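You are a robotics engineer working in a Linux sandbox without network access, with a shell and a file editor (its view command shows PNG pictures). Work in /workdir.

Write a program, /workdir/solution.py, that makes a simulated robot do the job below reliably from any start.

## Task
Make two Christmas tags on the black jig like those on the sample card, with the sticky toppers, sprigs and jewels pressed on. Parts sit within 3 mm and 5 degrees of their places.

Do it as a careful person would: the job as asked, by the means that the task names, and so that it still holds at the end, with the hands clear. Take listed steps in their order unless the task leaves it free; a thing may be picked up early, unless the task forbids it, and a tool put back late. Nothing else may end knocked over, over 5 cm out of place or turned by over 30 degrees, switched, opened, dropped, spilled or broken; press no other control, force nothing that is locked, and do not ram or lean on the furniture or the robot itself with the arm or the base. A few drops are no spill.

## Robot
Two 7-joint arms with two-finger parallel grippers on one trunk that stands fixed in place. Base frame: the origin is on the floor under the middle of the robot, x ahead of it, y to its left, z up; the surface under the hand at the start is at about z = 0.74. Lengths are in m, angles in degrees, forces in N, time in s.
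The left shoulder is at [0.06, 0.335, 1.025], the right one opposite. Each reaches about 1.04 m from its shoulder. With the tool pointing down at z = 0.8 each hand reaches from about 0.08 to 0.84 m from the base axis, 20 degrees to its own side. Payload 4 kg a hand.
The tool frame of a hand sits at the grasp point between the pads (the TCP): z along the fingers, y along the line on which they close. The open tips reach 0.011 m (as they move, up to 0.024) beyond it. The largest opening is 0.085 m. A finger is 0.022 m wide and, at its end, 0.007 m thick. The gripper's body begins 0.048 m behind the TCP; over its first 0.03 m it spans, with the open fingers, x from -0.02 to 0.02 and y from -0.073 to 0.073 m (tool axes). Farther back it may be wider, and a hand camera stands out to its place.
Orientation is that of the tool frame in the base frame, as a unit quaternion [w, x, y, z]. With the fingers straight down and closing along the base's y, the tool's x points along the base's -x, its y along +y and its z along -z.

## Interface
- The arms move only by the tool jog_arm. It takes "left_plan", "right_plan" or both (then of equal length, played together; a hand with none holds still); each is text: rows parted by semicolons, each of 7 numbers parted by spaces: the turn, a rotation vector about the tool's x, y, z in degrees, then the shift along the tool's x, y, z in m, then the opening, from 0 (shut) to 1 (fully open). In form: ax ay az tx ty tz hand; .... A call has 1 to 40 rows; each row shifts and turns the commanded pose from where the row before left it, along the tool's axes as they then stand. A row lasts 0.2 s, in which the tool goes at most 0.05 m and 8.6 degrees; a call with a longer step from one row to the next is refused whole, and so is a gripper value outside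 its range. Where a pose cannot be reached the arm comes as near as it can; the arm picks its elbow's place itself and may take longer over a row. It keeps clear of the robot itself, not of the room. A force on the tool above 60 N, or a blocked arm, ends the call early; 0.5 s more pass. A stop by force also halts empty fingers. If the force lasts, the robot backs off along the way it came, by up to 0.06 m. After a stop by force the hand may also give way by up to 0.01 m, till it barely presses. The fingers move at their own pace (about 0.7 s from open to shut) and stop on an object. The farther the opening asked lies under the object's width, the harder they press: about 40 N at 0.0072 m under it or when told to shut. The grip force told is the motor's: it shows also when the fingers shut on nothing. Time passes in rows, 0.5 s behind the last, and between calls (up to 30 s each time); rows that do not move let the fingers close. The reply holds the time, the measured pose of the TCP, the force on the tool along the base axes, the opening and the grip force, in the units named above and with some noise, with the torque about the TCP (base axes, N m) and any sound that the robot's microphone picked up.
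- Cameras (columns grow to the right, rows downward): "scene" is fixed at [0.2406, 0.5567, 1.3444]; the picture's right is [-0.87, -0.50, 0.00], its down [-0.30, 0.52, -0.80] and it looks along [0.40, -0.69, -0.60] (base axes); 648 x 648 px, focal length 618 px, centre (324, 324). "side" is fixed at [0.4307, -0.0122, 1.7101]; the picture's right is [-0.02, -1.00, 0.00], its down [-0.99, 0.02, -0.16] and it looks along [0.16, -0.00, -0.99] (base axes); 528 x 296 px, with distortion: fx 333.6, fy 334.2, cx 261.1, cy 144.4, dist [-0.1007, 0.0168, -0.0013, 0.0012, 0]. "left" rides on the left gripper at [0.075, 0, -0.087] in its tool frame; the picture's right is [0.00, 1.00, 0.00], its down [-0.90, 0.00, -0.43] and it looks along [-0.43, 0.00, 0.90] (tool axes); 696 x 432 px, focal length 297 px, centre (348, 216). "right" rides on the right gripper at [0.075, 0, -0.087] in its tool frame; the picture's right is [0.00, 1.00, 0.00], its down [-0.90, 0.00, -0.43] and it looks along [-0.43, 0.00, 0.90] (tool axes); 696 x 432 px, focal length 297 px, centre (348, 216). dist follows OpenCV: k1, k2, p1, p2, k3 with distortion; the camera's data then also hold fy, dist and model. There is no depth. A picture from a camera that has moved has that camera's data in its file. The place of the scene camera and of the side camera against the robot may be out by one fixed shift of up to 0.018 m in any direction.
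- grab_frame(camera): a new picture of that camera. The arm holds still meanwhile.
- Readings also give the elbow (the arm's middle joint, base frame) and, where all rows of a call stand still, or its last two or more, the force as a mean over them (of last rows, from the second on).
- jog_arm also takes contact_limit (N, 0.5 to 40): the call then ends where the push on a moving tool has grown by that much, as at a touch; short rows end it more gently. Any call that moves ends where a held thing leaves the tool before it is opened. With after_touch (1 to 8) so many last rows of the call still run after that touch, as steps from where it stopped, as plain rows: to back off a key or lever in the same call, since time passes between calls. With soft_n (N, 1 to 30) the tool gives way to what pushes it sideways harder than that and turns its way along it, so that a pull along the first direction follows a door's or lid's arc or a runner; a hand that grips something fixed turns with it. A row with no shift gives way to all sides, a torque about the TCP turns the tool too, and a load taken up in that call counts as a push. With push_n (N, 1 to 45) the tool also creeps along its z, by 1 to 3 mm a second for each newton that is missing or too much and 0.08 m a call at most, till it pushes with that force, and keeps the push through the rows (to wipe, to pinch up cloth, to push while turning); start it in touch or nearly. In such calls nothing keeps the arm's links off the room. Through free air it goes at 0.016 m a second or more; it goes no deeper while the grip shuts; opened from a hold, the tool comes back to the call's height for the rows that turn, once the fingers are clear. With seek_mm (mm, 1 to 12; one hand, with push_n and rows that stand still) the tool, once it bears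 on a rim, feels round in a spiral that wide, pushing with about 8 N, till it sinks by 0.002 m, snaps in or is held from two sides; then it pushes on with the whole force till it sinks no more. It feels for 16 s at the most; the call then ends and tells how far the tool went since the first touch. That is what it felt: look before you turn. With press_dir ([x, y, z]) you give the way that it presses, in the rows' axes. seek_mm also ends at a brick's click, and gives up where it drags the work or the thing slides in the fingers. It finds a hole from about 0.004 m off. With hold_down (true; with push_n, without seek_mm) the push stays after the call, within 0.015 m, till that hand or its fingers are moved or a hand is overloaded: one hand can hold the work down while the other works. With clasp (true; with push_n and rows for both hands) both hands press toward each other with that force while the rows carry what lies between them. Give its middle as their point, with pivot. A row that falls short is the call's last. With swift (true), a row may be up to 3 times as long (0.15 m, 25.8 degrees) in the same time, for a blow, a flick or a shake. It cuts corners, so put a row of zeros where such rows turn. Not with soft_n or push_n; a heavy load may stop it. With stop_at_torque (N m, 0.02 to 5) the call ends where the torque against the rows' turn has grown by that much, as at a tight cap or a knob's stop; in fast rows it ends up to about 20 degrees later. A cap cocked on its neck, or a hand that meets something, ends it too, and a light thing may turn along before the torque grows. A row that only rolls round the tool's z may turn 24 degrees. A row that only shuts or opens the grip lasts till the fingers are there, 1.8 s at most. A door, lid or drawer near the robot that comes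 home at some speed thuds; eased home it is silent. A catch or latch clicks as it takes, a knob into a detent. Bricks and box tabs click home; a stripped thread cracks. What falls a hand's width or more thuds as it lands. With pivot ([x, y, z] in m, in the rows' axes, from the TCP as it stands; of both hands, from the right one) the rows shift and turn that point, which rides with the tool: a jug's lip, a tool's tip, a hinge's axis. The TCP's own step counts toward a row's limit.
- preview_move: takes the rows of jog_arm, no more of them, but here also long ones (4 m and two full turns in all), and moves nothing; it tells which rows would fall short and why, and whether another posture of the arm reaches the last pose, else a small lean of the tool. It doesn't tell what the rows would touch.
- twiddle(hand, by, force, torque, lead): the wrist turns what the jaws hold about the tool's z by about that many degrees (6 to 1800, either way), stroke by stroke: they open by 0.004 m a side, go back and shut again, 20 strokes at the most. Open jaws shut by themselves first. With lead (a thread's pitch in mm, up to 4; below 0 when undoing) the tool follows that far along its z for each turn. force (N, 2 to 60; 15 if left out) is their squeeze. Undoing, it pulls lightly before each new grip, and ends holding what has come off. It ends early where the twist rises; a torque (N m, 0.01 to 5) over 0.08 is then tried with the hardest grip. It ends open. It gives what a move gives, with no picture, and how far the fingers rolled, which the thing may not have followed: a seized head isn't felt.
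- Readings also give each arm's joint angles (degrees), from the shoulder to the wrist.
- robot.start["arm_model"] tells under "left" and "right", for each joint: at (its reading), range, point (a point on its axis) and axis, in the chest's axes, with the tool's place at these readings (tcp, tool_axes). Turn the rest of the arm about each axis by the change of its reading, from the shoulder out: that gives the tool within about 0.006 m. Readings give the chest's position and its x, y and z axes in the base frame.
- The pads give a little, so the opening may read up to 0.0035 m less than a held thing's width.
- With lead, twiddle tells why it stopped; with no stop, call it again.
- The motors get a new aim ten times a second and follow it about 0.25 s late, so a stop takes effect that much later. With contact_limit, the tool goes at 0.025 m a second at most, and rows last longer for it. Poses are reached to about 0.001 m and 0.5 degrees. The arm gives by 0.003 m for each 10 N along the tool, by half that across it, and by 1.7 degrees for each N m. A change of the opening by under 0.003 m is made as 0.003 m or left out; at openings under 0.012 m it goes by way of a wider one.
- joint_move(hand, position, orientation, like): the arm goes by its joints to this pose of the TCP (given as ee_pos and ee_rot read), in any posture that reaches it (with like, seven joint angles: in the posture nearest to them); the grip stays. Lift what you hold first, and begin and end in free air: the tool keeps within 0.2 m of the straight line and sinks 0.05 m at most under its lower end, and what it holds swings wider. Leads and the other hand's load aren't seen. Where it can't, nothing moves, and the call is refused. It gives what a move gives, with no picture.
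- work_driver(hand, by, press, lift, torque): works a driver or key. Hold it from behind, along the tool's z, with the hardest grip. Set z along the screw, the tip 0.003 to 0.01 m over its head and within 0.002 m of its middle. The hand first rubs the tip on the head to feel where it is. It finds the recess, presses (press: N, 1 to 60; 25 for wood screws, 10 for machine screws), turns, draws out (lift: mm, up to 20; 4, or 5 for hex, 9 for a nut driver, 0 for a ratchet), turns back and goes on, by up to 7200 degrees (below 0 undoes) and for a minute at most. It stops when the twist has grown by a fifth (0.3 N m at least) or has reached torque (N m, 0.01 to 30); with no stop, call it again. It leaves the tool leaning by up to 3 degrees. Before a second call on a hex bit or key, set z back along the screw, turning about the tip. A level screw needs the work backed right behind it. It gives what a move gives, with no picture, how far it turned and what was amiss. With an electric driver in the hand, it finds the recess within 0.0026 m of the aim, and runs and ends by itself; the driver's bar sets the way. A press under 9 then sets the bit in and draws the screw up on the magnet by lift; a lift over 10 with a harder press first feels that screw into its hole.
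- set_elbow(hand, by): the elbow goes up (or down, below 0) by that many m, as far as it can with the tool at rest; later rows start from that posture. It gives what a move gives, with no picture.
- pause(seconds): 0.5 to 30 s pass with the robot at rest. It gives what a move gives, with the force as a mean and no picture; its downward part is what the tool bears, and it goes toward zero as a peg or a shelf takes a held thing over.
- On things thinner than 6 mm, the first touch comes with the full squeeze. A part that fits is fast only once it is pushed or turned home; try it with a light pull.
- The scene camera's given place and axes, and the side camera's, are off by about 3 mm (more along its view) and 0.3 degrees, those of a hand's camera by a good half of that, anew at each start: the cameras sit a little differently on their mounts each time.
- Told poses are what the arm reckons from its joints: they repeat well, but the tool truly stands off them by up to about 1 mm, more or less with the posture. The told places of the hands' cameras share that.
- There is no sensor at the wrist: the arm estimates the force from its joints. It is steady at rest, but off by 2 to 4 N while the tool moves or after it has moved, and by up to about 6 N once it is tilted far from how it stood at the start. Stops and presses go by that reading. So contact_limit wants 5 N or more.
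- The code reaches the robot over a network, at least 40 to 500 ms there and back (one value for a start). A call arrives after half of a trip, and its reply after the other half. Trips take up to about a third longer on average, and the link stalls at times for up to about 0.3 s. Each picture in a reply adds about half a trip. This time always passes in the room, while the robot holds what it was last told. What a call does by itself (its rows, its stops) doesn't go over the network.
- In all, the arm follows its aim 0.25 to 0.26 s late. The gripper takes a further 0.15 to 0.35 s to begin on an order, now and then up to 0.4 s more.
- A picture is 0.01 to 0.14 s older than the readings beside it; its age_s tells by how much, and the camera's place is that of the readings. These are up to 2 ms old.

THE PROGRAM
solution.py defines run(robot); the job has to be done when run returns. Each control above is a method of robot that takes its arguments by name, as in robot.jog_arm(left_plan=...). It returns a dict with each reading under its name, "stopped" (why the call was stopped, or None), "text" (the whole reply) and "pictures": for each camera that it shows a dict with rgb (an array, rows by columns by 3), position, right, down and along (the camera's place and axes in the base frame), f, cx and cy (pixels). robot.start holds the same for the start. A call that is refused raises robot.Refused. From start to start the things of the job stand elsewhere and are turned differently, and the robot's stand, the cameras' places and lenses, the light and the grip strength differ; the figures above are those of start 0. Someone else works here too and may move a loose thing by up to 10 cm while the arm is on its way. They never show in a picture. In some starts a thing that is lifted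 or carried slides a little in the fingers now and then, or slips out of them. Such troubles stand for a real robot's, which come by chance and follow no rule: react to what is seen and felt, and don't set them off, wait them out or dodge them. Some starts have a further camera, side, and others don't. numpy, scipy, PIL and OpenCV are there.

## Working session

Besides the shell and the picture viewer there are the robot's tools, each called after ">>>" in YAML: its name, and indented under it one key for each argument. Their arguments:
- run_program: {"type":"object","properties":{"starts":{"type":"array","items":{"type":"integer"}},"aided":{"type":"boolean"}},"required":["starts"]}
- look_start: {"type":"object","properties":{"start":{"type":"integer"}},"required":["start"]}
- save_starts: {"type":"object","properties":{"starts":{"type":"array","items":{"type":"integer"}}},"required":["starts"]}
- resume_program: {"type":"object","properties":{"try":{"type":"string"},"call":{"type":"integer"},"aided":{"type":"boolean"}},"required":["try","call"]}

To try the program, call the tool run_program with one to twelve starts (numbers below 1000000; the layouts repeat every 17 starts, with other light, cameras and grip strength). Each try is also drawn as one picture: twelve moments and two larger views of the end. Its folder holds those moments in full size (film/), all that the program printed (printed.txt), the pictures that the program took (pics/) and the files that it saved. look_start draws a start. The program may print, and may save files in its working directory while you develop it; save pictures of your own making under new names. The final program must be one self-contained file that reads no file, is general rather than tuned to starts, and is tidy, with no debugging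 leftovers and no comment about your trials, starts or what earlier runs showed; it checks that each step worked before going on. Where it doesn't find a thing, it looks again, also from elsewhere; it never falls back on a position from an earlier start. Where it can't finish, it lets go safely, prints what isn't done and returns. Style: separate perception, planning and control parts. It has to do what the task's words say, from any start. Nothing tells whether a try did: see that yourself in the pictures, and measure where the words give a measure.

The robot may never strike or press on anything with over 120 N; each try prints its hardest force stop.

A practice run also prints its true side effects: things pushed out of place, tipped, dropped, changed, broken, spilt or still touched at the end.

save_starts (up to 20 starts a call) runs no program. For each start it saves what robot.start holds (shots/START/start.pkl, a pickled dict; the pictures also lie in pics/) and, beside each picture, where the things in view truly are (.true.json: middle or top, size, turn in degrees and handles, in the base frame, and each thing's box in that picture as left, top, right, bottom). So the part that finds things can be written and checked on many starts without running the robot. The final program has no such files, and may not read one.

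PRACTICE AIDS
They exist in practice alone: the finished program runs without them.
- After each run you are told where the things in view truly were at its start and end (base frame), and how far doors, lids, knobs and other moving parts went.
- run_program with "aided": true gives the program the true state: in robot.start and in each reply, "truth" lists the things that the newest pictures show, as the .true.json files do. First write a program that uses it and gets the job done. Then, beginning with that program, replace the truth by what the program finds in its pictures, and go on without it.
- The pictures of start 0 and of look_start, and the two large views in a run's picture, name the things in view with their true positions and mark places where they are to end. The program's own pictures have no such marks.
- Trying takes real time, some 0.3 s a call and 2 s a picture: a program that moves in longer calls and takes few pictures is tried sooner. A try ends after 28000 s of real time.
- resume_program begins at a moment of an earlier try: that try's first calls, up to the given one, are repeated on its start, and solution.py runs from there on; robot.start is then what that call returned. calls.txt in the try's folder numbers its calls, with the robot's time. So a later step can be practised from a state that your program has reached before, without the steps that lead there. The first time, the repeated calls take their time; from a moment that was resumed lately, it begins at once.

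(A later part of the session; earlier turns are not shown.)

```bash
cd /workdir && cat src/d_planning.py
```

```text
# --------------------------------------------------------------------------------------
# Planning
# --------------------------------------------------------------------------------------

@dataclass(frozen=True)
class Part:
    """A kind of part and how it may be handled."""
    shape: Shape
    step: int     # the leaflet's step in which it is put on
    holds: tuple  # (yaw of the hand, middle of the contact along the pad, allowed shifts of the pad)
    wall: float   # height of the sides that the pads can bear on
    clearance: float = 1.1 * MM  # of the fingertips over its underside, to keep them off the glue

    def face_down(self):
        mirrored = tuple((np.pi - yaw, middle, shifts) for yaw, middle, shifts in self.holds)
        return Part(self.shape.back, self.step, mirrored, self.shape.height)


def holds(*rows):
    """Holds in degrees and mm, each also with the hand turned half round."""
    return tuple((np.radians(yaw + half), sign * middle * MM, tuple(MM * np.array(shifts)))
                 for yaw, middle, shifts in rows for half, sign in ((0, 1), (180, -1)))


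TAG_HOLDS = holds((0, 0, (0, -12, 12, -24, 24)))
TOPPER_HOLDS = holds((0, 10, (0,)))
SPRIG_SHIFTS = (0, -2, 2, -4, 4, -6, 6)
JEWEL_HOLDS = holds(*((yaw, 0, SPRIG_SHIFTS) for yaw in range(-90, 90, 9)))

TAGS = [Part(shape, 2, TAG_HOLDS, 2 * MM, -6 * MM) for shape in (BURGUNDY_TAG, RAINBOW_TAG)]

# What goes on each tag, in an order that leaves room for the fingers.
TRIMMINGS = {
    RAINBOW_TAG: [Part(BERRY_SPRIG, 3, holds((90, -2, (0,)), (0, 0, SPRIG_SHIFTS)), 3.8 * MM),
                  Part(FIR_SPRIG, 3, holds((0, 0, SPRIG_SHIFTS)), 3.8 * MM),
                  Part(WHITE_TOPPER, 3, TOPPER_HOLDS, 4.2 * MM),
                  Part(SILVER_JEWEL, 4, JEWEL_HOLDS, Jewel.WALL)],
    BURGUNDY_TAG: [Part(GOLD_TOPPER, 3, TOPPER_HOLDS, 4.2 * MM),
                   *3 * [Part(GOLD_JEWEL, 4, JEWEL_HOLDS, Jewel.WALL)]],
}

APPROACH_GAP = 3.5 * MM
RELEASE_GAP = 1.8 * MM
DODGE = 0.7 * MM
LEAST_OVERLAP = 1.9 * MM   # of a pad and the side that it bears on
PEDESTAL_ROOM = 6 * MM     # for the fingertips under the edge of a part on its pedestal
REACH_MARGIN = MM * np.array([4, 0, 20, 0])
CROWN_OPENING = 10.1 * MM  # of the fingers that press on the steep slopes of a jewel
PITCHES = np.radians([0, *(sign * size for size in (3, 6, 9, 12, 15, 18, 21, 24) for sign in (1, -1))])
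RESCUE_PITCHES = np.radians([0, 14, -14, 25, -25, 40, -40])
SLACKS = MM * np.array([2.5, 1.4, 0.5])  # between the fingers and what lies round a fallen part


@dataclass
class Grip:
    """How a thing is held: the TCP's pose in the thing's frame, the hand's pitch, and the width held."""
    pose: np.ndarray
    pitch: float
    width: float

    @property
    def clearance(self):
        """The height of the fingertips' lowest corner over the thing's underside."""
        return self.pose[2] - tip_drop(self.width, self.pitch)

    @property
    def depth(self):
        """How far the fingertips stand out under the thing."""
        return max(-self.clearance, 0)


@dataclass
class Transfer:
    """A way to take a part and to lay it."""
    grip: Grip
    gap: float                 # between each finger and the part on the way down to it
    spin: float = 0.0          # the turn that a jewel is taken to have when gripped
    offset: np.ndarray = None  # from the part's place, to make room for the fingers


@dataclass
class Rescue(Transfer):
    """A way to take a fallen part as it lies, so as to put it down where it can be taken well."""
    spot: np.ndarray = None
    turn_over: bool = False


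@dataclass
class Drag(Transfer):
    """A way to draw a thing along under the shut fingertips, so as to make room round a fallen tag."""
    start: np.ndarray = None
    legs: list = None


def tool_axes(yaw, pitch):
    """Fingers down; at yaw 0 they close along y and a pitch leans their tips forward."""
    cos, sin = np.cos(pitch), np.sin(pitch)
    return turn(yaw) @ np.array([[-cos, 0, sin], [0, 1, 0], [-sin, 0, -cos]])


def beyond_reach(side, pose, pitch):
    """The level vector by which pose lies beyond the reach of the left (1) or right (-1) arm."""
    wrist = pose[:3] - WRIST_TO_TCP * tool_axes(pose[3], pitch)[:, 2] - SHOULDER * [1, side, 1]
    out = np.hypot(wrist[0], wrist[1])
    return wrist * [1, 1, 0] * max(1 - np.sqrt(WRIST_REACH ** 2 - wrist[2] ** 2) / out, 0)


def least_pitch(side, pose):
    """The smallest pitch that brings the hand as near to pose as any does."""
    pitches = np.radians([0, 5, -5, 10, -10, 15, -15, 20, -20, 25, -25])
    return min(pitches, key=lambda pitch: np.linalg.norm(beyond_reach(side, pose, pitch)) + 0.08 * abs(pitch))


def bearing(side, point):
    """The direction in which an arm stretches to reach point."""
    return np.arctan2(point[1] - side * SHOULDER[1], point[0] - SHOULDER[0])


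def unwound(side, yaw):
    """The yaw on the one turn that this arm's wrist has: mostly to its own side."""
    return side * (wrap(side * yaw - np.radians(125)) + np.radians(125))


def easy_yaw(side, point):
    """A yaw that looks ahead and keeps the wrist off its stop."""
    return side * max(side * bearing(side, point) + np.radians(12), 0)


def awkwardness(side, tcp):
    """A cost for turning the hand far from ahead, or toward the wrist's stop."""
    past_stop = side * (bearing(side, tcp) - unwound(side, tcp[3]))
    return 0.5 * unwound(side, tcp[3]) ** 2 + 25 * max(past_stop, 0)


def make_grip(part, yaw, middle, shift, pitch, room):
    """The grip on a part with this much room under it, or None where the pads would not get enough of it."""
    outline = part.shape.outline @ turn(yaw)[:2, :2]
    across = outline[np.abs(outline[:, 0] - middle - shift) < FINGER_HALF_WIDTH, 1]
    slope = np.sin(pitch)
    highest = part.wall - LEAST_OVERLAP + shift * slope - FINGER_HALF_WIDTH * abs(slope)
    if highest < -room:
        return None
    tip_height = np.clip(part.clearance, -room, highest) + FINGER_HALF_WIDTH * abs(slope)
    tip = np.array([middle + shift, (across.max() + across.min()) / 2, tip_height])
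    tcp = tip - tip_reach(np.ptp(across)) * np.array([slope, 0, -np.cos(pitch)])
    return Grip(np.r_[turn(yaw) @ tcp, yaw], pitch, np.ptp(across))


def finger_room(tcp, grip, gap, obstacles):
    """How far each finger, opened by gap, stays from obstacles (n, 2); below 0 where it meets them."""
    local = (obstacles - tcp[:2]) @ turn(tcp[3])[:2, :2]
    along = np.abs(local[:, :1] - (tip_reach(grip.width) - 3 * MM) * np.sin(grip.pitch)) - FINGER_HALF_WIDTH
    half = (FINGER_THICKNESS + gap) / 2
    across = np.abs(local[:, 1:] * [1, -1] - grip.width / 2 - half) - half
    outside = np.hypot(np.maximum(along, 0), np.maximum(across, 0))
    return np.min(outside + np.minimum(np.maximum(along, across), 0), axis=0, initial=np.inf)


def finger_middles(tcp, opening):
    """The spots (2, 2) under the middles of the two fingers."""
    return np.array([compose(tcp, [0, side * (opening + FINGER_THICKNESS) / 2, 0, 0])[:2] for side in (-1, 1)])


def crowding(tcp, grip, gap, obstacles):
    """A cost for fingers that come near obstacles."""
    return float(np.sum(np.maximum(3.5 - finger_room(tcp, grip, gap, obstacles) / MM, 0) ** 2))


def reaches(side, ends, grip):
    """Whether the arm reaches a thing, with this grip, at all of the poses ends."""
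    return not any(beyond_reach(side, compose(end, grip.pose) + REACH_MARGIN, grip.pitch).any() for end in ends)


def reachable_grip(part, side, ends, hold, room):
    """The most upright grip of this hold with which the arm reaches the part at all of ends."""
    for pitch in PITCHES:
        grip = make_grip(part, *hold, pitch, room)
        if grip and reaches(side, ends, grip):
            return grip
    return None


def plan_transfers(part, side, source, target, near_source, near_target, raised):
    """Ways for an arm to take a part from source to target past obstacles, best first.
    raised tells that the part lies on its pedestal, with room under its edges."""
    near_source, near_target = (points[np.linalg.norm(points - pose[:2], axis=1) < 0.06]
                                for points, pose in ((near_source, source), (near_target, target)))
    plans = []
    for (yaw, middle, shifts), spin in itertools.product(part.holds, range(part.shape.symmetry)):
        spun = source + [0, 0, 0, 2 * np.pi * spin / part.shape.symmetry]
        for shift in shifts:
            grip = reachable_grip(part, side, (spun, target), (yaw, middle, shift), PEDESTAL_ROOM * raised)
            if grip is None:
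                continue
            taking = compose(spun, grip.pose)
            if finger_room(taking, grip, RELEASE_GAP, near_source).min() < 0:
                continue
            room = finger_room(taking, grip, 0, near_source).min()
            gap = np.clip(room - 1 * MM, RELEASE_GAP, APPROACH_GAP)
            cost = (30 * abs(grip.pitch) + 0.5 * abs(shift) / MM + 5 * max(part.clearance - grip.clearance, 0) / MM
                    + 2 * (spin != 0) + awkwardness(side, taking) + crowding(taking, grip, APPROACH_GAP, near_source))
            for dodge in (0, -DODGE, DODGE):
                offset = np.r_[turn(yaw) @ [0, dodge, 0], 0]
                laying = compose(compose(target, offset), grip.pose)
                extra = 2 * (dodge != 0) + awkwardness(side, laying) + crowding(laying, grip, RELEASE_GAP, near_target)
                plans.append((cost + extra, Transfer(grip, gap, spun[3] - source[3], offset)))
    return [plan for _, plan in sorted(plans, key=lambda item: item[0])]


def meeting_heights(along, heights, pitch, half_width):
    """How high the middle of a fingertip that comes straight down is when the finger meets
    points that lie along its width and at heights."""
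    ahead, lean = along * (np.sign(pitch) or 1), abs(pitch) + 1e-6
    under = np.minimum(-ahead * np.tan(lean), (half_width + ahead * np.cos(lean)) / np.sin(lean))
    return np.where(ahead < half_width * np.cos(lean), heights + under, -np.inf)


def pinch(rim, ground, pitch, slack):
    """Lower the fingers on both sides of a rim till they stand on the ground, and close them.
    Both are points in the hand's level frame. Returns a cost, the middle of the fingertips and
    the width held; or None where that gives no hold."""
    floor = TABLE + FINGER_HALF_WIDTH * abs(np.sin(pitch))
    between = rim[meeting_heights(rim[:, 0], rim[:, 2], pitch, FINGER_HALF_WIDTH) > floor, 1]
    if len(between) < 8 or not 8 * MM < np.ptp(between) < MAX_OPENING - 12 * MM:
        return None
    middle, width = (between.max() + between.min()) / 2, np.ptp(between)
    beside = np.abs(ground[:, 1] - middle) - width / 2
    heights = meeting_heights(ground[:, 0], ground[:, 2], pitch, FINGER_HALF_WIDTH + slack)
    heights -= np.maximum(beside - (FINGER_THICKNESS + 1 * MM + 2 * slack), 0) / FINGER_TAPER
    tip = np.array([0, middle, heights[beside > 1 * MM + slack].max(initial=floor)])
    if heights[beside > 0.5 * MM].max(initial=floor) > tip[2] + 1 * MM:
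        return None
    x, y, z = ((rim - tip) @ tool_axes(0, pitch)).T
    overlap = np.minimum(-z, FINGER_HALF_WIDTH - np.abs(x))
    contacts = [(side * y > width / 2 - 0.5 * MM) & (overlap > 1.3 * MM) for side in (-1, 1)]
    if not all(contact.any() for contact in contacts):
        return None
    skew = cKDTree(rim[contacts[0], ::2]).query(rim[contacts[1], ::2])[0].min() / width
    shallow = max(3 - min(overlap[contact].max() for contact in contacts) / MM, 0)
    return (20 * skew + (3 if pitch else 6) * shallow, tip, width) if skew < 0.45 else None


def plan_rescues(part, side, pose, spot, ground, snags):
    """Ways for an arm to take a part that lies at pose, on and among ground (n, 3), to spot; best first."""
    shape, plans = part.shape, []
    ground = ground[np.linalg.norm(ground[:, :2] - pose[:2], axis=1) < shape.radius + 0.03]
    rim = spread(pose, np.pad(shape.outline, ((0, 0), (0, 1)), constant_values=part.wall))[0]
    snags = np.vstack([np.empty((0, 2)), *snags])
    yaws = pose[3] + np.radians(range(0, 360, 180 if shape.is_large else 10))
    shares = np.linspace(-1, 1, 45 if shape.is_large else 15)
    pitches = RESCUE_PITCHES[part.wall < 3 * MM:]  # only a pad's corner gets low enough for a thin edge
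    for yaw, pitch, share in itertools.product(yaws, pitches, shares):
        shift = share * (0.9 * shape.radius + 4 * MM) + np.sign(pitch) * 6 * MM
        frame = compose(np.r_[pose[:2], 0, yaw], [shift, 0, 0, 0])
        local = [(points - frame[:3]) @ turn(yaw) for points in (rim, ground)]
        for slack in SLACKS:
            found = pinch(*local, pitch, slack)
            if found:
                cost, tip, width = found
                tcp = compose(frame, np.r_[tip - tip_reach(width) * tool_axes(0, pitch)[:, 2], 0])
                grip = Grip(relative(pose, tcp), pitch, width)
                if reaches(side, (pose, spot), grip):
                    near_snags = np.linalg.norm(finger_middles(tcp, width)[:, None] - snags, axis=-1) / (7 * MM)
                    cost += (15 * abs(pitch) + 5 * abs(share) - 3 * slack / MM + awkwardness(side, tcp)
                             + 4 * np.exp(-near_snags ** 2).sum())
                    plans.append((cost, Rescue(grip, 1 * MM + slack, spot=spot)))
                break
    return [plan for _, plan in sorted(plans, key=lambda item: item[0])]


def cross_grip(shape, grip):
    """Where a second hand can take a held thing crosswise: the middle of its upper side in the
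    first hand's tool frame, and its width there."""
    outline = shape.outline @ turn(grip.pose[3])[:2, :2]
    across = outline[np.abs(outline[:, 1]) < 6 * MM, 0]
    middle = turn(grip.pose[3]) @ [(across.max() + across.min()) / 2, 0, shape.height]
    return (middle - grip.pose[:3]) @ tool_axes(grip.pose[3], grip.pitch), np.ptp(across)


def make_touch(shape, yaw, shift, pitch):
    """How the fingertips bear on a laid part: shut on a flat top, or astride a jewel's crown,
    which clings to them less."""
    if isinstance(shape, Jewel):
        opening, edge = CROWN_OPENING, -shift
        height = np.interp(opening / 2, *shape.profile[:0:-1].T)
    else:
        opening, edge, height = 0, np.sign(pitch) * FINGER_HALF_WIDTH, shape.height
    tcp = height * UP - tool_axes(yaw, pitch) @ [edge, 0, tip_reach(opening)]
    return Grip(np.r_[tcp, yaw], pitch, opening)


def plan_press(shape, side, pose, obstacles):
    """The best way for an arm to press on a part that lies at pose among obstacles, or None."""
    obstacles = obstacles[np.linalg.norm(obstacles - pose[:2], axis=1) < 0.04]
    options = []
    for yaw, shift in itertools.product(np.radians(range(0, 360, 15)), MM * np.array([0, -2.5, 2.5, -5, 5])):
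        touches = (make_touch(shape, yaw, shift, pitch) for pitch in PITCHES)
        touch = next((touch for touch in touches if reaches(side, [pose], touch)), None)
        if touch:
            tcp = compose(pose, touch.pose)
            overhang = max(2 * FINGER_HALF_WIDTH + 8 * MM - np.ptp(shape.outline @ turn(yaw)[:2, 0]), 0)
            options.append((30 * abs(touch.pitch) + (0.5 * abs(shift) + overhang) / MM + awkwardness(side, tcp)
                            + crowding(tcp, touch, 0, obstacles), touch))
    return min(options, key=lambda option: option[0], default=(0, None))[1]
```

```bash
cd /workdir && cat src/e_control.py
```

```text
# --------------------------------------------------------------------------------------
# Control
# --------------------------------------------------------------------------------------

OVERSHOOT = 6 * MM  # how far past a surface a hand aims so as to feel it
MEETING = np.array([0.45, 0.0, 0.98])  # where a part goes from hand to hand
CORNER_PITCH = np.radians(35)  # with it, the corners of one hand's pads fit between the other's


class Arm:
    """One arm with its gripper and camera. side is 1 for the left and -1 for the right."""
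    ROWS_PER_CALL = 40
    ROW_TURN = np.radians(8)
    CLEAR_HEIGHT = TABLE + 0.085
    TOUCH = 6.0
    GIVE = 0.72 * MM  # the aim runs ahead of the tool by this for each newton
    PUSH_LEAN = 0.28  # a push that is aimed straight down also drives outward from the shoulder

    def __init__(self, robot, side):
        self.robot, self.side = robot, side
        self.name = "left" if side > 0 else "right"
        self.height_error = 0.0
        self.mount_error = np.zeros(3)
        self.gains = np.ones(3)
        self.reading = robot.start
        self.aim = self.tool
        self.opening = MAX_OPENING
        self.held_width = None
        self.rest_place = None  # pose and pitch at which the held thing can be put down
        self.strain = np.zeros(4)

    @property
    def tool(self):
        """The measured place and axes of the TCP."""
        w, x, y, z = self.reading[self.name + "_ee_rot"]
        place = np.array(self.reading[self.name + "_ee_pos"]) - self.height_error * UP
        return place, Rotation.from_quat([x, y, z, w]).as_matrix()

    @staticmethod
    def _stance(tool):
        """Pose and pitch for a place and axes."""
        place, axes = tool
        return np.r_[place, np.arctan2(-axes[0, 1], axes[1, 1])], np.arctan2(-axes[2, 0], -axes[2, 2])

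    @property
    def pose(self):
        return self._stance(self.tool)[0]

    @property
    def pitch(self):
        return self._stance(self.aim)[1]

    @property
    def width(self):
        return self.reading[self.name + "_grip_width"]

    @property
    def upward_force(self):
        return self.reading[self.name + "_wrist_force"][2]

    @property
    def tip_height(self):
        pose, pitch = self._stance(self.tool)
        return pose[2] - tip_drop(self.width, pitch)

    def _path(self, stops, step):
        """Places and axes, a row apart, from the aim through stops, each a pose and a pitch."""
        path, (pose, pitch) = [], self._stance(self.aim)
        here = np.r_[pose[:3], unwound(self.side, pose[3]), pitch]
        for pose, pitch in stops:
            there = np.r_[pose[:3], unwound(self.side, pose[3]), pitch]
            count = max(np.linalg.norm(there[:3] - here[:3]) / step, np.linalg.norm(there[3:] - here[3:]) / self.ROW_TURN)
            for point in np.linspace(here, there, int(count) + 2)[1:]:
                path.append((point[:3] - beyond_reach(self.side, point[:4], point[4]), tool_axes(*point[3:])))
            here = there
        return path

    def _plan(self, path):
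        rows = []
        for (start, axes), (end, end_axes) in zip([self.aim] + path, path):
            spin = Rotation.from_matrix(axes.T @ end_axes).as_rotvec(degrees=True)
            rows.append(" ".join(f"{value:.6f}" for value in (*spin, *(end - start) @ axes, self.opening / MAX_OPENING)))
        return {self.name + "_plan": ";".join(rows)}

    def _play(self, path, **options):
        """Run a path. Returns why it was stopped, or None."""
        stopped = None
        for first in range(0, len(path), self.ROWS_PER_CALL):
            piece = path[first:first + self.ROWS_PER_CALL]
            self.reading = self.robot.jog_arm(**self._plan(piece), **options)
            stopped = self.reading["stopped"]
            self.aim = self.tool if stopped else piece[-1]
            if stopped:
                break
        if self.held_width is not None and not self.holding():
            raise Trouble("it slipped from the fingers")
        return stopped

    def move(self, *stops, step=0.03):
        """Go through stops in free air and come to rest."""
        for allowed in (2.5 * MM, 5 * MM):
            path = self._path(stops, step)
            stopped = self._play(path + path[-1:])
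            miss = np.linalg.norm(self.tool[0] - path[-1][0])
            if not stopped and miss < allowed:
                return
            self.aim, stops = self.tool, stops[-1:]
            only_let_go = stopped and "left the tool" in stopped and self.held_width is None
            if (stopped or miss > 10 * MM) and not only_let_go:
                break
        raise Trouble(f"the {self.name} arm did not get there ({stopped or 'it fell short'})")

    def shift(self, by, step, force=TOUCH):
        """Shift and turn the aim gently. Returns whether this force stopped the hand."""
        aim, pitch = self._stance(self.aim)
        return bool(self._play(self._path([(aim + by, pitch)], step), contact_limit=force))

    def can_reach(self, stops):
        path = self._path(stops, 0.1)
        path = path[::-(len(path) // self.ROWS_PER_CALL + 1)][::-1]
        return "fall short" not in self.robot.preview_move(**self._plan(path))["text"]

    def route(self, pose, pitch, height=CLEAR_HEIGHT):
        """Stops that lead up to height, across, and down to pose."""
        here, own_pitch = self._stance(self.aim)
        stops = [(np.r_[here[:2], height, here[3]], own_pitch)] if here[2] < height - 1 * MM else []
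        if pose[2] < height:
            stops.append((np.r_[pose[:2], height, pose[3]], pitch))
        return stops + [(pose, pitch)]

    def travel(self, pose, opening=None):
        """Take the empty hand to pose, as upright as its reach allows."""
        self.rise_to(self.CLEAR_HEIGHT)
        self.opening = self.opening if opening is None else opening
        self.move(*self.route(pose, least_pitch(self.side, pose)))

    def rise_to(self, z, step=0.015):
        pose, pitch = self._stance(self.aim)
        if pose[2] < z - 1 * MM:
            self.move((np.r_[pose[:2], z, pose[3]], pitch), step=step)

    def settle(self, pose, tolerance=0.4 * MM):
        """Nudge the aim till the measured pose is at pose, or something is in the way."""
        for gain in (1.0, 0.7, 0.7, 0.7):
            error = np.r_[(pose - self.pose)[:3], wrap(pose[3] - self.pose[3])]
            if np.abs(error[:3]).max() < tolerance and abs(error[3]) < np.radians(0.6):
                return
            if self.shift(gain * error, 2 * MM):
                return

    def feel_down(self, z, step=1 * MM):
        """Lower the TCP toward z. Returns whether something stopped it."""
        return self.shift(np.array([0, 0, z - self.pose[2], 0]), step)

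    def glide(self, *shifts):
        """Shift the aim slowly by each of these in turn, whatever the hand feels."""
        aim, pitch = self._stance(self.aim)
        path = self._path([(aim + shift, pitch) for shift in np.cumsum(shifts, axis=0)], 1.5 * MM)
        self._play(path + path[-1:])

    def bear_down(self, z, force):
        """Lower the TCP to z, where it meets a thing, and stay pushing on that with about this force."""
        way = np.r_[turn(bearing(self.side, self.pose)) @ [-self.PUSH_LEAN, 0, -1], 0]
        unloaded, missing, gap = self.upward_force, force, self.pose[2] - z
        for _ in range(3):
            self.glide([0, 0, -gap, 0], missing * self.GIVE * way)
            self.strain = self.strain + missing * self.GIVE * way
            missing, gap = force - (self.upward_force - unloaded), 0
            if missing < force / 4:
                return
        self.ease_off(0.01)
        raise Trouble("nothing was felt under the fingers")

    def rock(self, angle, edge):
        """Pitch the hand about the line across its fingertips that lies edge from their middle."""
        aim, pitch = self._stance(self.aim)
        pivot = np.array([np.sign(angle) * edge, 0, tip_reach(self.width)])
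        stops = [(aim + np.r_[(self.aim[1] - tool_axes(aim[3], other)) @ pivot, 0], other)
                 for other in np.linspace(pitch, pitch + angle, 6)[1:]]
        if not beyond_reach(self.side, *stops[-1]).any():
            self._play(self._path(stops, 3 * MM))

    def ease_off(self, height, dab=0.0):
        """Take back the push and rise by height. In between, dab once more with this share of the push."""
        strain, self.strain = self.strain, np.zeros(4)
        hop, rest = np.r_[1.5 * MM * UP, 0], np.zeros(4)
        again = [hop, -hop, dab * strain, rest, rest, -dab * strain] if dab else []
        self.glide(-strain, *again, np.r_[height * UP, 0])

    def wiggle(self, angle=np.radians(5)):
        """Turn the hand to and fro, which loosens a held thing that is stuck down."""
        aim, pitch = self._stance(self.aim)
        self._play(self._path([(aim + [0, 0, 0.5 * MM, yaw], pitch) for yaw in (angle, angle, -angle, -angle, 0)], 2 * MM))

    def set_opening(self, opening):
        """Move the fingers, and wait till they are there or have closed on something."""
        self.opening = float(np.clip(opening, 0, MAX_OPENING))
        for _ in range(3):
            self._play([self.aim])
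            if abs(self.width - self.opening) < 1.5 * MM or self.holding():
                return

    def grasp(self, width, leeway=0.0):
        """Close on a thing of this width, or narrower by up to leeway. Returns whether one is
        held; if not, the fingers are open again."""
        opening = self.opening
        for expected in width - 3 * MM * np.arange(leeway // (3 * MM) + 1):
            self.set_opening(expected - SQUEEZE)
            if self.holding():
                break
        if self.holding() and abs(self.width - expected) < 3 * MM + leeway / 3:
            self.held_width, self.rest_place = self.width, (self.pose, self.pitch)
            return True
        self.set_opening(opening)
        return False

    def holding(self):
        return self.width > self.opening + 1 * MM and self.reading[self.name + "_grip_force"] > 4

    def release(self, gap=RELEASE_GAP):
        if self.held_width is not None:
            opening, self.held_width = self.held_width + 2 * gap, None
            self.set_opening(opening)

    def put_down(self):
        """Carry the held thing over its rest place, lower it till it touches and let it go."""
        pose, pitch = self.rest_place
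        above = pose + [0, 0, 0.01, 0]
        self.move(*self.route(above, pitch, max(above[2], self.pose[2]) + 0.015), step=0.02)
        self.settle(above)
        self.feel_down(TABLE + tip_drop(self.width, pitch) - OVERSHOOT, step=2 * MM)
        self.release()

    def roll(self, angle):
        """Turn the hand about its fingers' axis."""
        place, axes = self.aim
        path = [(place, axes @ turn(part)) for part in np.linspace(0, angle, int(abs(angle) / self.ROW_TURN) + 2)]
        self._play(path[1:] + path[-1:])

    def take_over(self, giver, spot, width, ground):
        """Take a thing from the other hand, crosswise and from its far side, which turns it over.
        spot is the middle of its near side in the giver's tool frame; ground is where it may be put down."""
        yaw, pitch, back = self.side * np.pi / 2, CORNER_PITCH - np.pi / 2, np.array([0, self.side, 0, 0])
        for arm in (self, giver):
            arm.rise_to(MEETING[2])
        giver.move((np.r_[MEETING, -yaw], -np.pi / 2), step=0.02)
        giver.roll(self.side * np.pi / 2)
        corner = giver.tool[0] + giver.tool[1] @ spot + 2.2 * MM * UP
        deepest = min(giver.width / 2 - 5 * MM, 3 * MM)  # past the thing, before the corner jams between the pads
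        tcp = np.r_[corner - tool_axes(yaw, pitch) @ [FINGER_HALF_WIDTH, 0, tip_reach(width)], yaw]
        try:
            self.opening = width + 2 * APPROACH_GAP
            self.move((tcp + 0.06 * back, pitch), (tcp + 12 * MM * back, pitch), step=0.02)
            for depth in (deepest, deepest - 1.5 * MM):
                self.settle(tcp + 10 * MM * back)
                self.shift(-(10 * MM + depth) * back, 1 * MM)
                if self.grasp(width):
                    break
            else:
                raise Trouble("the other hand could not take it")
            self.rest_place = np.r_[ground + tip_drop(width, CORNER_PITCH) * UP, 0], CORNER_PITCH
            giver.release()
        finally:
            self.move((tcp + 0.06 * back, pitch), step=0.01)
            giver.roll(-self.side * np.pi / 2)
            (giver if giver.held_width is None else self).park()

    def look(self):
        picture = dict(self.robot.grab_frame(camera=self.name)["pictures"][self.name])
        picture["position"] = np.array(picture["position"]) - self.height_error * UP
        return View(picture, self.tool, self.width, self.mount_error, self.gains)

    def look_from(self, pose):
        self.travel(pose, MAX_OPENING)
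        return self.look()

    def set_height(self, error):
        """Take in that the arm's heights read this much too high."""
        self.height_error += error
        self.aim = (self.aim[0] - error * UP, self.aim[1])

    @property
    def parking(self):
        return np.array([0.42, 0.38 * self.side, 1.0, np.radians(40) * self.side])

    def park(self):
        if apart(self.pose, self.parking) > 0.02:
            self.travel(self.parking)

    def unfold(self):
        """Go to the parking place in the elbow-out posture that unwound() counts on."""
        axes = tool_axes(self.parking[3], 0)
        x, y, z, w = Rotation.from_matrix(axes).as_quat()
        try:
            self.reading = self.robot.joint_move(hand=self.name, position=self.parking[:3].tolist(),
                                                 orientation=[w, x, y, z], like=ELBOW_OUT)
            self.aim = self.tool
        except self.robot.Refused:
            self.park()
```

```bash
cd /workdir && sed -n 1,300p src/f_job.py
```

```text
# --------------------------------------------------------------------------------------
# The job
# --------------------------------------------------------------------------------------

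PRESS_FORCE = 5.5
DAB = 0.65  # a press can shear the glue off again, so a dab with this share of its force follows it
ROCKS = np.radians([15, -15, 24, -24, 15, -15, 24, -24])  # to peel the fingers off a part that clings
TRIES = 10
BENCH_DEPTH = 0.26  # beyond the jig's middle stand the leaflets
CARRY_HEIGHT = TABLE + 0.036
SEARCH_SPOTS = [(0.04, 0.19), (0.1, 0.27), (-0.04, 0.27), (0.04, 0.08), (-0.08, 0.12), (0.04, -0.05), (0.04, -0.19)]
SAMPLE_TAGS = {RAINBOW_TAG: [0.006, 0.043, CARD_TOP, 0], BURGUNDY_TAG: [0.006, -0.043, CARD_TOP, 0]}
SAMPLE_STATIONS = [(180, 0, 0, 0.09), (0, 0.03, 0, 0.06), (0, 0, 0, 0.09), (180, 0, 0.04, 0.09), (0, 0, 0.04, 0.07),
                   (0, 0, -0.04, 0.07), (180, 0, -0.04, 0.09)]
NUDGES = MM * np.array([(0, 0), (0, 1), (0, -1), (1, 0), (-1, 0), (0, 0), (0, 1.5), (0, -1.5)])
BARE_SPOT = [-0.15, 0, PEDESTAL_TOP]  # over the free bench before the jig
BOARD_MIDDLE = np.array([-0.015, 0.02, 0, 0])  # a bare spot on the left board
BOARD_DRAG = 0.017    # outward, and twice at most
PAST_THE_JIG = 0.062  # a tag whose middle lies this far ahead of the jig's can be taken by its end
CLOSE_STATIONS = [(0.07, np.pi / 2), (0, np.pi / 2), (0, 0)]  # the hand's way out from a part, and its yaw
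LEVELS = TABLE + np.array([PEDESTAL_TOP, 11 * MM, 0])
LOOSE_SHAPES = list(dict.fromkeys(part.shape for part in TAGS + sum(TRIMMINGS.values(), [])))


@dataclass(eq=False)
class Task:
    """One part to put in its place: a tag on its pad, or a trimming on its tag."""
    part: Part
    base: "Task"                # the task of the tag under it; None for a tag
    place: np.ndarray           # in the frame of the tag, or of the jig
    sample: np.ndarray          # where its like lies on the sample card
    pose: np.ndarray = None     # where it lies, once it is in its place
    left_at: np.ndarray = None  # where a hand last had it
    snags: tuple = ()           # spots where the fingers could not go down beside it
    failures: int = 0
    laid: bool = False
    pressed: bool = False

    @property
    def done(self):
        return self.laid and (self.base is None or self.pressed)

    def __str__(self):
        return self.part.shape.name + (f" on the {self.base}" if self.base else "")


class Job:
    def __init__(self, robot):
        self.robot = robot
        self.arms = {side: Arm(robot, side) for side in (1, -1)}
        self.jig = self.card = None
        self.tasks = []
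        self.board_yaw = {1: 0.0, -1: 0.0}
        self.board_drags = {1: 0, -1: 0}

    def arm(self, side):
        """The arm of this side, with the other one out of its way."""
        self.arms[-side].park()
        return self.arms[side]

    def side_of(self, point):
        return 1 if point[1] > self.jig[1] else -1

    def target(self, task):
        return compose(task.base.pose if task.base else self.jig, task.place)

    # ---- Getting to know the bench ----

    def find_fixture(self, shape, spots):
        """Look down on spots in turn till the shape is seen."""
        for x, y in spots:
            arm = self.arm(1 if y > 0 else -1)
            view = arm.look_from(np.array([x, y, TABLE + 0.22, easy_yaw(arm.side, (x, y))]))
            found = search(shape, view, np.array([x + 0.05, y, TABLE, 0]), 0.22, np.radians(32))
            if found and found[0][1] > SURE:
                return found[0][0]
        raise Trouble(f"the {shape.name} was not found")

    def calibrate(self, arm):
        """Learn the arm's height error by touching a pad, and its camera's place and colour cast
        from views of the jig with the hand turned different ways."""
        pad = compose(self.jig, [0, arm.side * PAD_OFFSET, PAD_TOP + tip_reach(0), 0])
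        arm.travel(pad + [0, 0, 0.025, 0], 0)
        if not arm.feel_down(pad[2] - 0.02, step=4 * MM):
            raise Trouble("the jig was not felt")
        arm.rise_to(arm.pose[2] + 3 * MM)
        if not arm.feel_down(arm.pose[2] - 3 * MM - OVERSHOOT):
            raise Trouble("the jig was not felt")
        arm.set_height(arm.pose[2] - pad[2])

        rows, places, yaws = [], [], []
        for yaw in np.radians([0, 180, 90, 135, 45]):
            view = arm.look_from(self.jig + [0, 0, 0.125, arm.side * yaw])
            pose, _ = track(JIG, view, self.jig, reach=12 * MM, swing=np.radians(3))
            pose = refine(JIG, [view], pose, free_height=True)
            if JIG.quality(view, pose) > SURE:
                rows.append(np.c_[-view.tool[1], np.eye(3)[:, :2]])
                places.append(pose[:3] - TABLE * UP)
                yaws.append(pose[3])
            if len(rows) == 2:
                solution = np.linalg.lstsq(np.vstack(rows), np.concatenate(places), rcond=None)[0]
                arm.mount_error, arm.gains = solution[:3], colour_gains(view, pose)
                self.jig = np.r_[solution[3:], TABLE, np.mean(yaws)]
                return
        raise Trouble("the jig was not seen clearly")

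    def read_sample(self, tag):
        """Add the tasks for one tag, with the places that its trimmings have on the sample."""
        kinds = TRIMMINGS[tag.shape]
        guess = compose(self.card, SAMPLE_TAGS[tag.shape])
        arm, views = self.arm(self.side_of(guess)), []
        for yaw, dx, dy, z in SAMPLE_STATIONS:
            views.append(arm.look_from(np.r_[guess[:2] + [dx, dy], TABLE + z, np.radians(yaw)]))
            found = len(views) > 2 and read_trimmings(tag.shape, [part.shape for part in kinds], views, guess)
            if found:
                sample, poses = found
                base = Task(tag, None, np.array([0, arm.side * PAD_OFFSET, PAD_TOP, 0]), sample)
                self.tasks.append(base)
                self.tasks += [Task(part, base, relative(sample, pose), pose) for part, pose in zip(kinds, poses)]
                return
        raise Trouble(f"the sample of the {tag.shape.name} could not be read")

    def prepare(self):
        for arm in self.arms.values():
            arm.unfold()
        self.jig = self.find_fixture(JIG, [(0.55, -0.02), (0.5, 0.15), (0.5, -0.2), (0.65, 0.1), (0.4, -0.05)])
        spots = self.jig[:2] + [(0.08, 0), (0.08, 0.08), (0.08, -0.08), (0, 0.2), (0, -0.2)]
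        self.card = self.find_fixture(SAMPLE_CARD, spots)
        for tag in TAGS:
            self.calibrate(self.arm(self.side_of(compose(self.card, SAMPLE_TAGS[tag.shape]))))
            self.read_sample(tag)

    # ---- Finding a loose part ----

    def settled_things(self):
        """Shapes and poses of the sample's parts and of those in their places."""
        return [(task.part.shape, pose) for task in self.tasks for pose in (task.sample, task.pose) if pose is not None]

    def may_be_loose(self, shape, view, pose):
        """Whether a sighting is on the bench and not of a settled thing of this shape."""
        return relative(self.jig, pose)[0] < BENCH_DEPTH and all(
            apart(along_sight(view, shape, pose, place[2]), place) > 6 * MM
            for other, place in self.settled_things() if other.name == shape.name)

    def is_clear(self, pose):
        """Whether a pose lies outside all settled trimmings."""
        return not any(pose[2] < place[2] + 3 * MM and min(np.linalg.norm(footprints([(other, place)]) - pose[:2], axis=1)) < 2 * MM
                       for other, place in self.settled_things() if not other.is_large)

    def is_on_jig(self, pose):
        return JIG.spans(self.jig, pose)

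    def is_raised(self, pose):
        """Whether a part at pose is on a pedestal."""
        return not self.is_on_jig(pose) and pose[2] > LEVELS[:2].mean()

    def stations(self, task, side):
        """Hand poses to look for a part from, each with the radius to search."""
        if task.left_at is not None:
            for yaw in (0, np.pi / 2):
                yield np.r_[task.left_at[:2], TABLE + 0.11, yaw], 0.08
        for x, y in SEARCH_SPOTS:
            yield np.r_[compose(self.jig, [x, side * y, 0, 0])[:2], TABLE + 0.15, np.pi / 2], 0.2

    def sightings(self, task):
        """Yield (arm, view, pose) wherever the part seems to lie, looking from more and more
        places: first for one on its pedestal, then for one that fell."""
        side, front, tried = self.side_of(self.target(task)), task.part.shape, []
        passes = [(front, LEVELS[:1], np.radians(24), SURE), (front, LEVELS, np.pi, LIKELY)]
        if front.back and task.failures:
            passes.append((front.back, LEVELS, np.pi, SURE))
        for spot, radius in self.stations(task, side):
            arm = self.arm(side if abs(spot[1] - self.jig[1]) < 0.06 else self.side_of(spot))
            view = arm.look_from(spot * [1, 1, 1, arm.side])
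            for shape, levels, yaw_range, enough in passes:
                found = [item for z in levels
                         for item in search(shape, view, np.r_[spot[:2], z, self.board_yaw[side]], radius, yaw_range, 8)
                         if item[1] > enough and self.may_be_loose(shape, view, item[0])]
                for pose, _ in sorted(found, key=lambda item: -item[1])[:2]:
                    if all(apart(along_sight(view, shape, pose, place[2]), place) > 8 * MM for place in tried):
                        tried.append(pose)
                        yield arm, view, pose

    def neighbours(self, view, shape, pose):
        """Shapes and poses of the parts on pedestals round a shape at pose."""
        return [(other, place) for other in LOOSE_SHAPES
                for place, quality in search(other, view, np.r_[pose[:2], LEVELS[0], self.board_yaw[self.side_of(pose)]], 0.09)
                if quality > SURE and self.is_raised(place) and self.may_be_loose(other, view, place)
                and apart(along_sight(view, other, place, pose[2]), pose) > shape.radius / 2 + 6 * MM]

    def find_board(self, side):
        spots = [compose(self.jig, [x, side * y, 0, 0])[:2] for x, y in ((0.02, 0.19), (-0.04, 0.25), (0.08, 0.25))]
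        return self.find_fixture(BOARDS[side], spots)

    def obstacles(self, task):
        """Points that cover the jig's pins and the other trimmings that are in their places."""
        laid = [(other.part.shape, other.pose) for other in self.tasks
                if other.base and other.pose is not None and other is not task]
        return footprints([(JIG, self.jig), *laid], TABLE + PAD_TOP + 1 * MM)

    def first_in_reach(self, arm, plans, ends):
        """The first of plans with which the arm can go down to the part at all of ends(plan), or None."""
        refused = []
        for plan in plans:
            tcps = [compose(end, plan.grip.pose) for end in ends(plan)]
            yaws = np.array([plan.grip.pitch] + [tcp[3] for tcp in tcps])
            if any(np.abs(wrap(yaws - other)).max() < np.radians(10) for other in refused):
                continue
            if arm.can_reach([(tcp + [0, 0, z, 0], plan.grip.pitch) for tcp in tcps for z in (0.02, 0, 0.02)]):
                return plan
            refused.append(yaws)
            if len(refused) > 12:
                break
        return None

    def plan(self, arm, task, source, things):
        """The best transfer that the arm can make past things that stand round the part, or None."""
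        target, fixed = self.target(task), self.obstacles(task)
        near_source = np.vstack([fixed, footprints(things, source[2] + 1.5 * MM), *task.snags])
        plans = plan_transfers(task.part, arm.side, source, target, near_source, fixed, self.is_raised(source))
        return self.first_in_reach(arm, plans, lambda plan: (source + [0, 0, 0, plan.spin], target))

    def approach(self, arm, task, view, guess):
        """Hover over a part that seems to lie on its pedestal and look again. Returns its pose and a plan, or None."""
        shape = task.part.shape
        plan = self.plan(arm, task, guess, self.neighbours(view, shape, guess))
        if plan is None:
            return None
        sightings = []
        for go_there in (self.stand_aside, self.hover):
            go_there(arm, plan, guess)
            close = arm.look()
            found = search(shape, close, guess, 10 * MM, np.radians(8), 1)
            if not found or found[0][1] < LIKELY:
                return None
            sightings.append((close, found[0][0]))
        pose, views = triangulate(shape, sightings), [seen for seen, _ in sightings]
        qualities = [shape.quality(seen, pose) for seen in views]
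        if (max(qualities) < SURE or min(qualities) < LIKELY or abs(pose[2] - LEVELS[0]) > 5 * MM
                or not shape.shows_this_side(views, pose)):
            return None
        return refine(shape, [close], along_sight(close, shape, pose, LEVELS[0]), 0.4 * MM), plan

    def identify(self, task, views, guess):
        """The task's part as it lies near guess, face up or down, and its pose with its tilts; or None."""
        for part in [task.part] + ([task.part.face_down()] if task.base else []):
            shape = part.shape
            pose = locate(shape, views, np.r_[guess[:2], LEVELS[1], 0],
                          lambda pose: self.may_be_loose(shape, views[0], pose[:4]) and self.is_clear(pose))
            if (pose is not None and np.median([shape.quality(view, pose) for view in views]) > SURE
                    and shape.shows_this_side(views, pose)):
                return part, pose
        return None

    def examine(self, arm, task, guess):
        """Look from all sides at a part that may have fallen. Returns its pose and a plan, or None."""
        views = [arm.look_from(np.r_[guess[0], guess[1] + arm.side * out, TABLE + 0.075, arm.side * yaw])
                 for out, yaw in CLOSE_STATIONS]
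        found = self.identify(task, views, guess)
        if found is None:
            return None
        part, pose = found
        board = self.find_board(arm.side)
        things = [(JIG, self.jig), (SAMPLE_CARD, self.card), (BOARDS[arm.side], board),
                  *self.settled_things(), *self.neighbours(views[0], part.shape, pose[:4])]
        pose = grounded(part.shape, pose, terrain(things))
        plan = self.plan_fallen(self.arm(arm.side), task, part, pose, board, things)
        return plan and (pose[:4], plan)

    def plan_fallen(self, arm, task, part, pose, board, things):
        """A transfer for a part that lies well. Else a rescue: of a trimming to the bare spot, and
        of a tag to its block, as its edges are too thin for a good grip on flat ground."""
        if is_level(pose) and part is task.part and (task.base or self.is_raised(pose) or self.is_on_jig(pose)):
            plan = self.plan(arm, task, pose[:4], things)
            if plan:
                return plan
        if task.base:
            spot = compose(self.jig, [*BARE_SPOT, pose[3]])
        else:
            spot = compose(board, [*MM * np.array(TAG_BLOCKS[arm.side]), PEDESTAL_TOP + 8 * MM, 0])
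        plans = plan_rescues(part, arm.side, pose, spot, terrain(things), task.snags)
        plan = self.first_in_reach(arm, plans, lambda plan: (pose, spot))
        if task.base is None and (plan is None or task.snags):
            return self.plan_drag(arm.side, part.shape, pose, board, things) or plan
        if plan and is_level(pose) and part is not task.part:
            plan.turn_over = plan.grip.pitch == 0 and np.hypot(*plan.grip.pose[:2]) < part.shape.radius / 2 + 2 * MM
        return plan

    def plan_drag(self, side, shape, pose, board, things):
        """Make room round a fallen tag: draw the board aside where the tag leans in the gap, else
        draw the tag off the jig's far end or onto the bare bench. None where none of that would help."""
        foot, (x, y) = spread(pose, shape.foot), relative(self.jig, pose)[:2]
        if BOARDS[side].spans(board, pose) or not JIG.spans(self.jig, foot, margin=0.03):
            return None
        if not is_level(pose) and BOARDS[side].spans(board, foot, margin=10 * MM) and self.board_drags[side] < 2:
            self.board_drags[side] += 1
            shape, pose = BOARDS[side], compose(board, BOARD_MIDDLE * [1, side, 1, 1])
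            shifts = [(0, side * BOARD_DRAG)]
        elif BOARDS[side].spans(board, foot, margin=-3 * MM):
            return None
```

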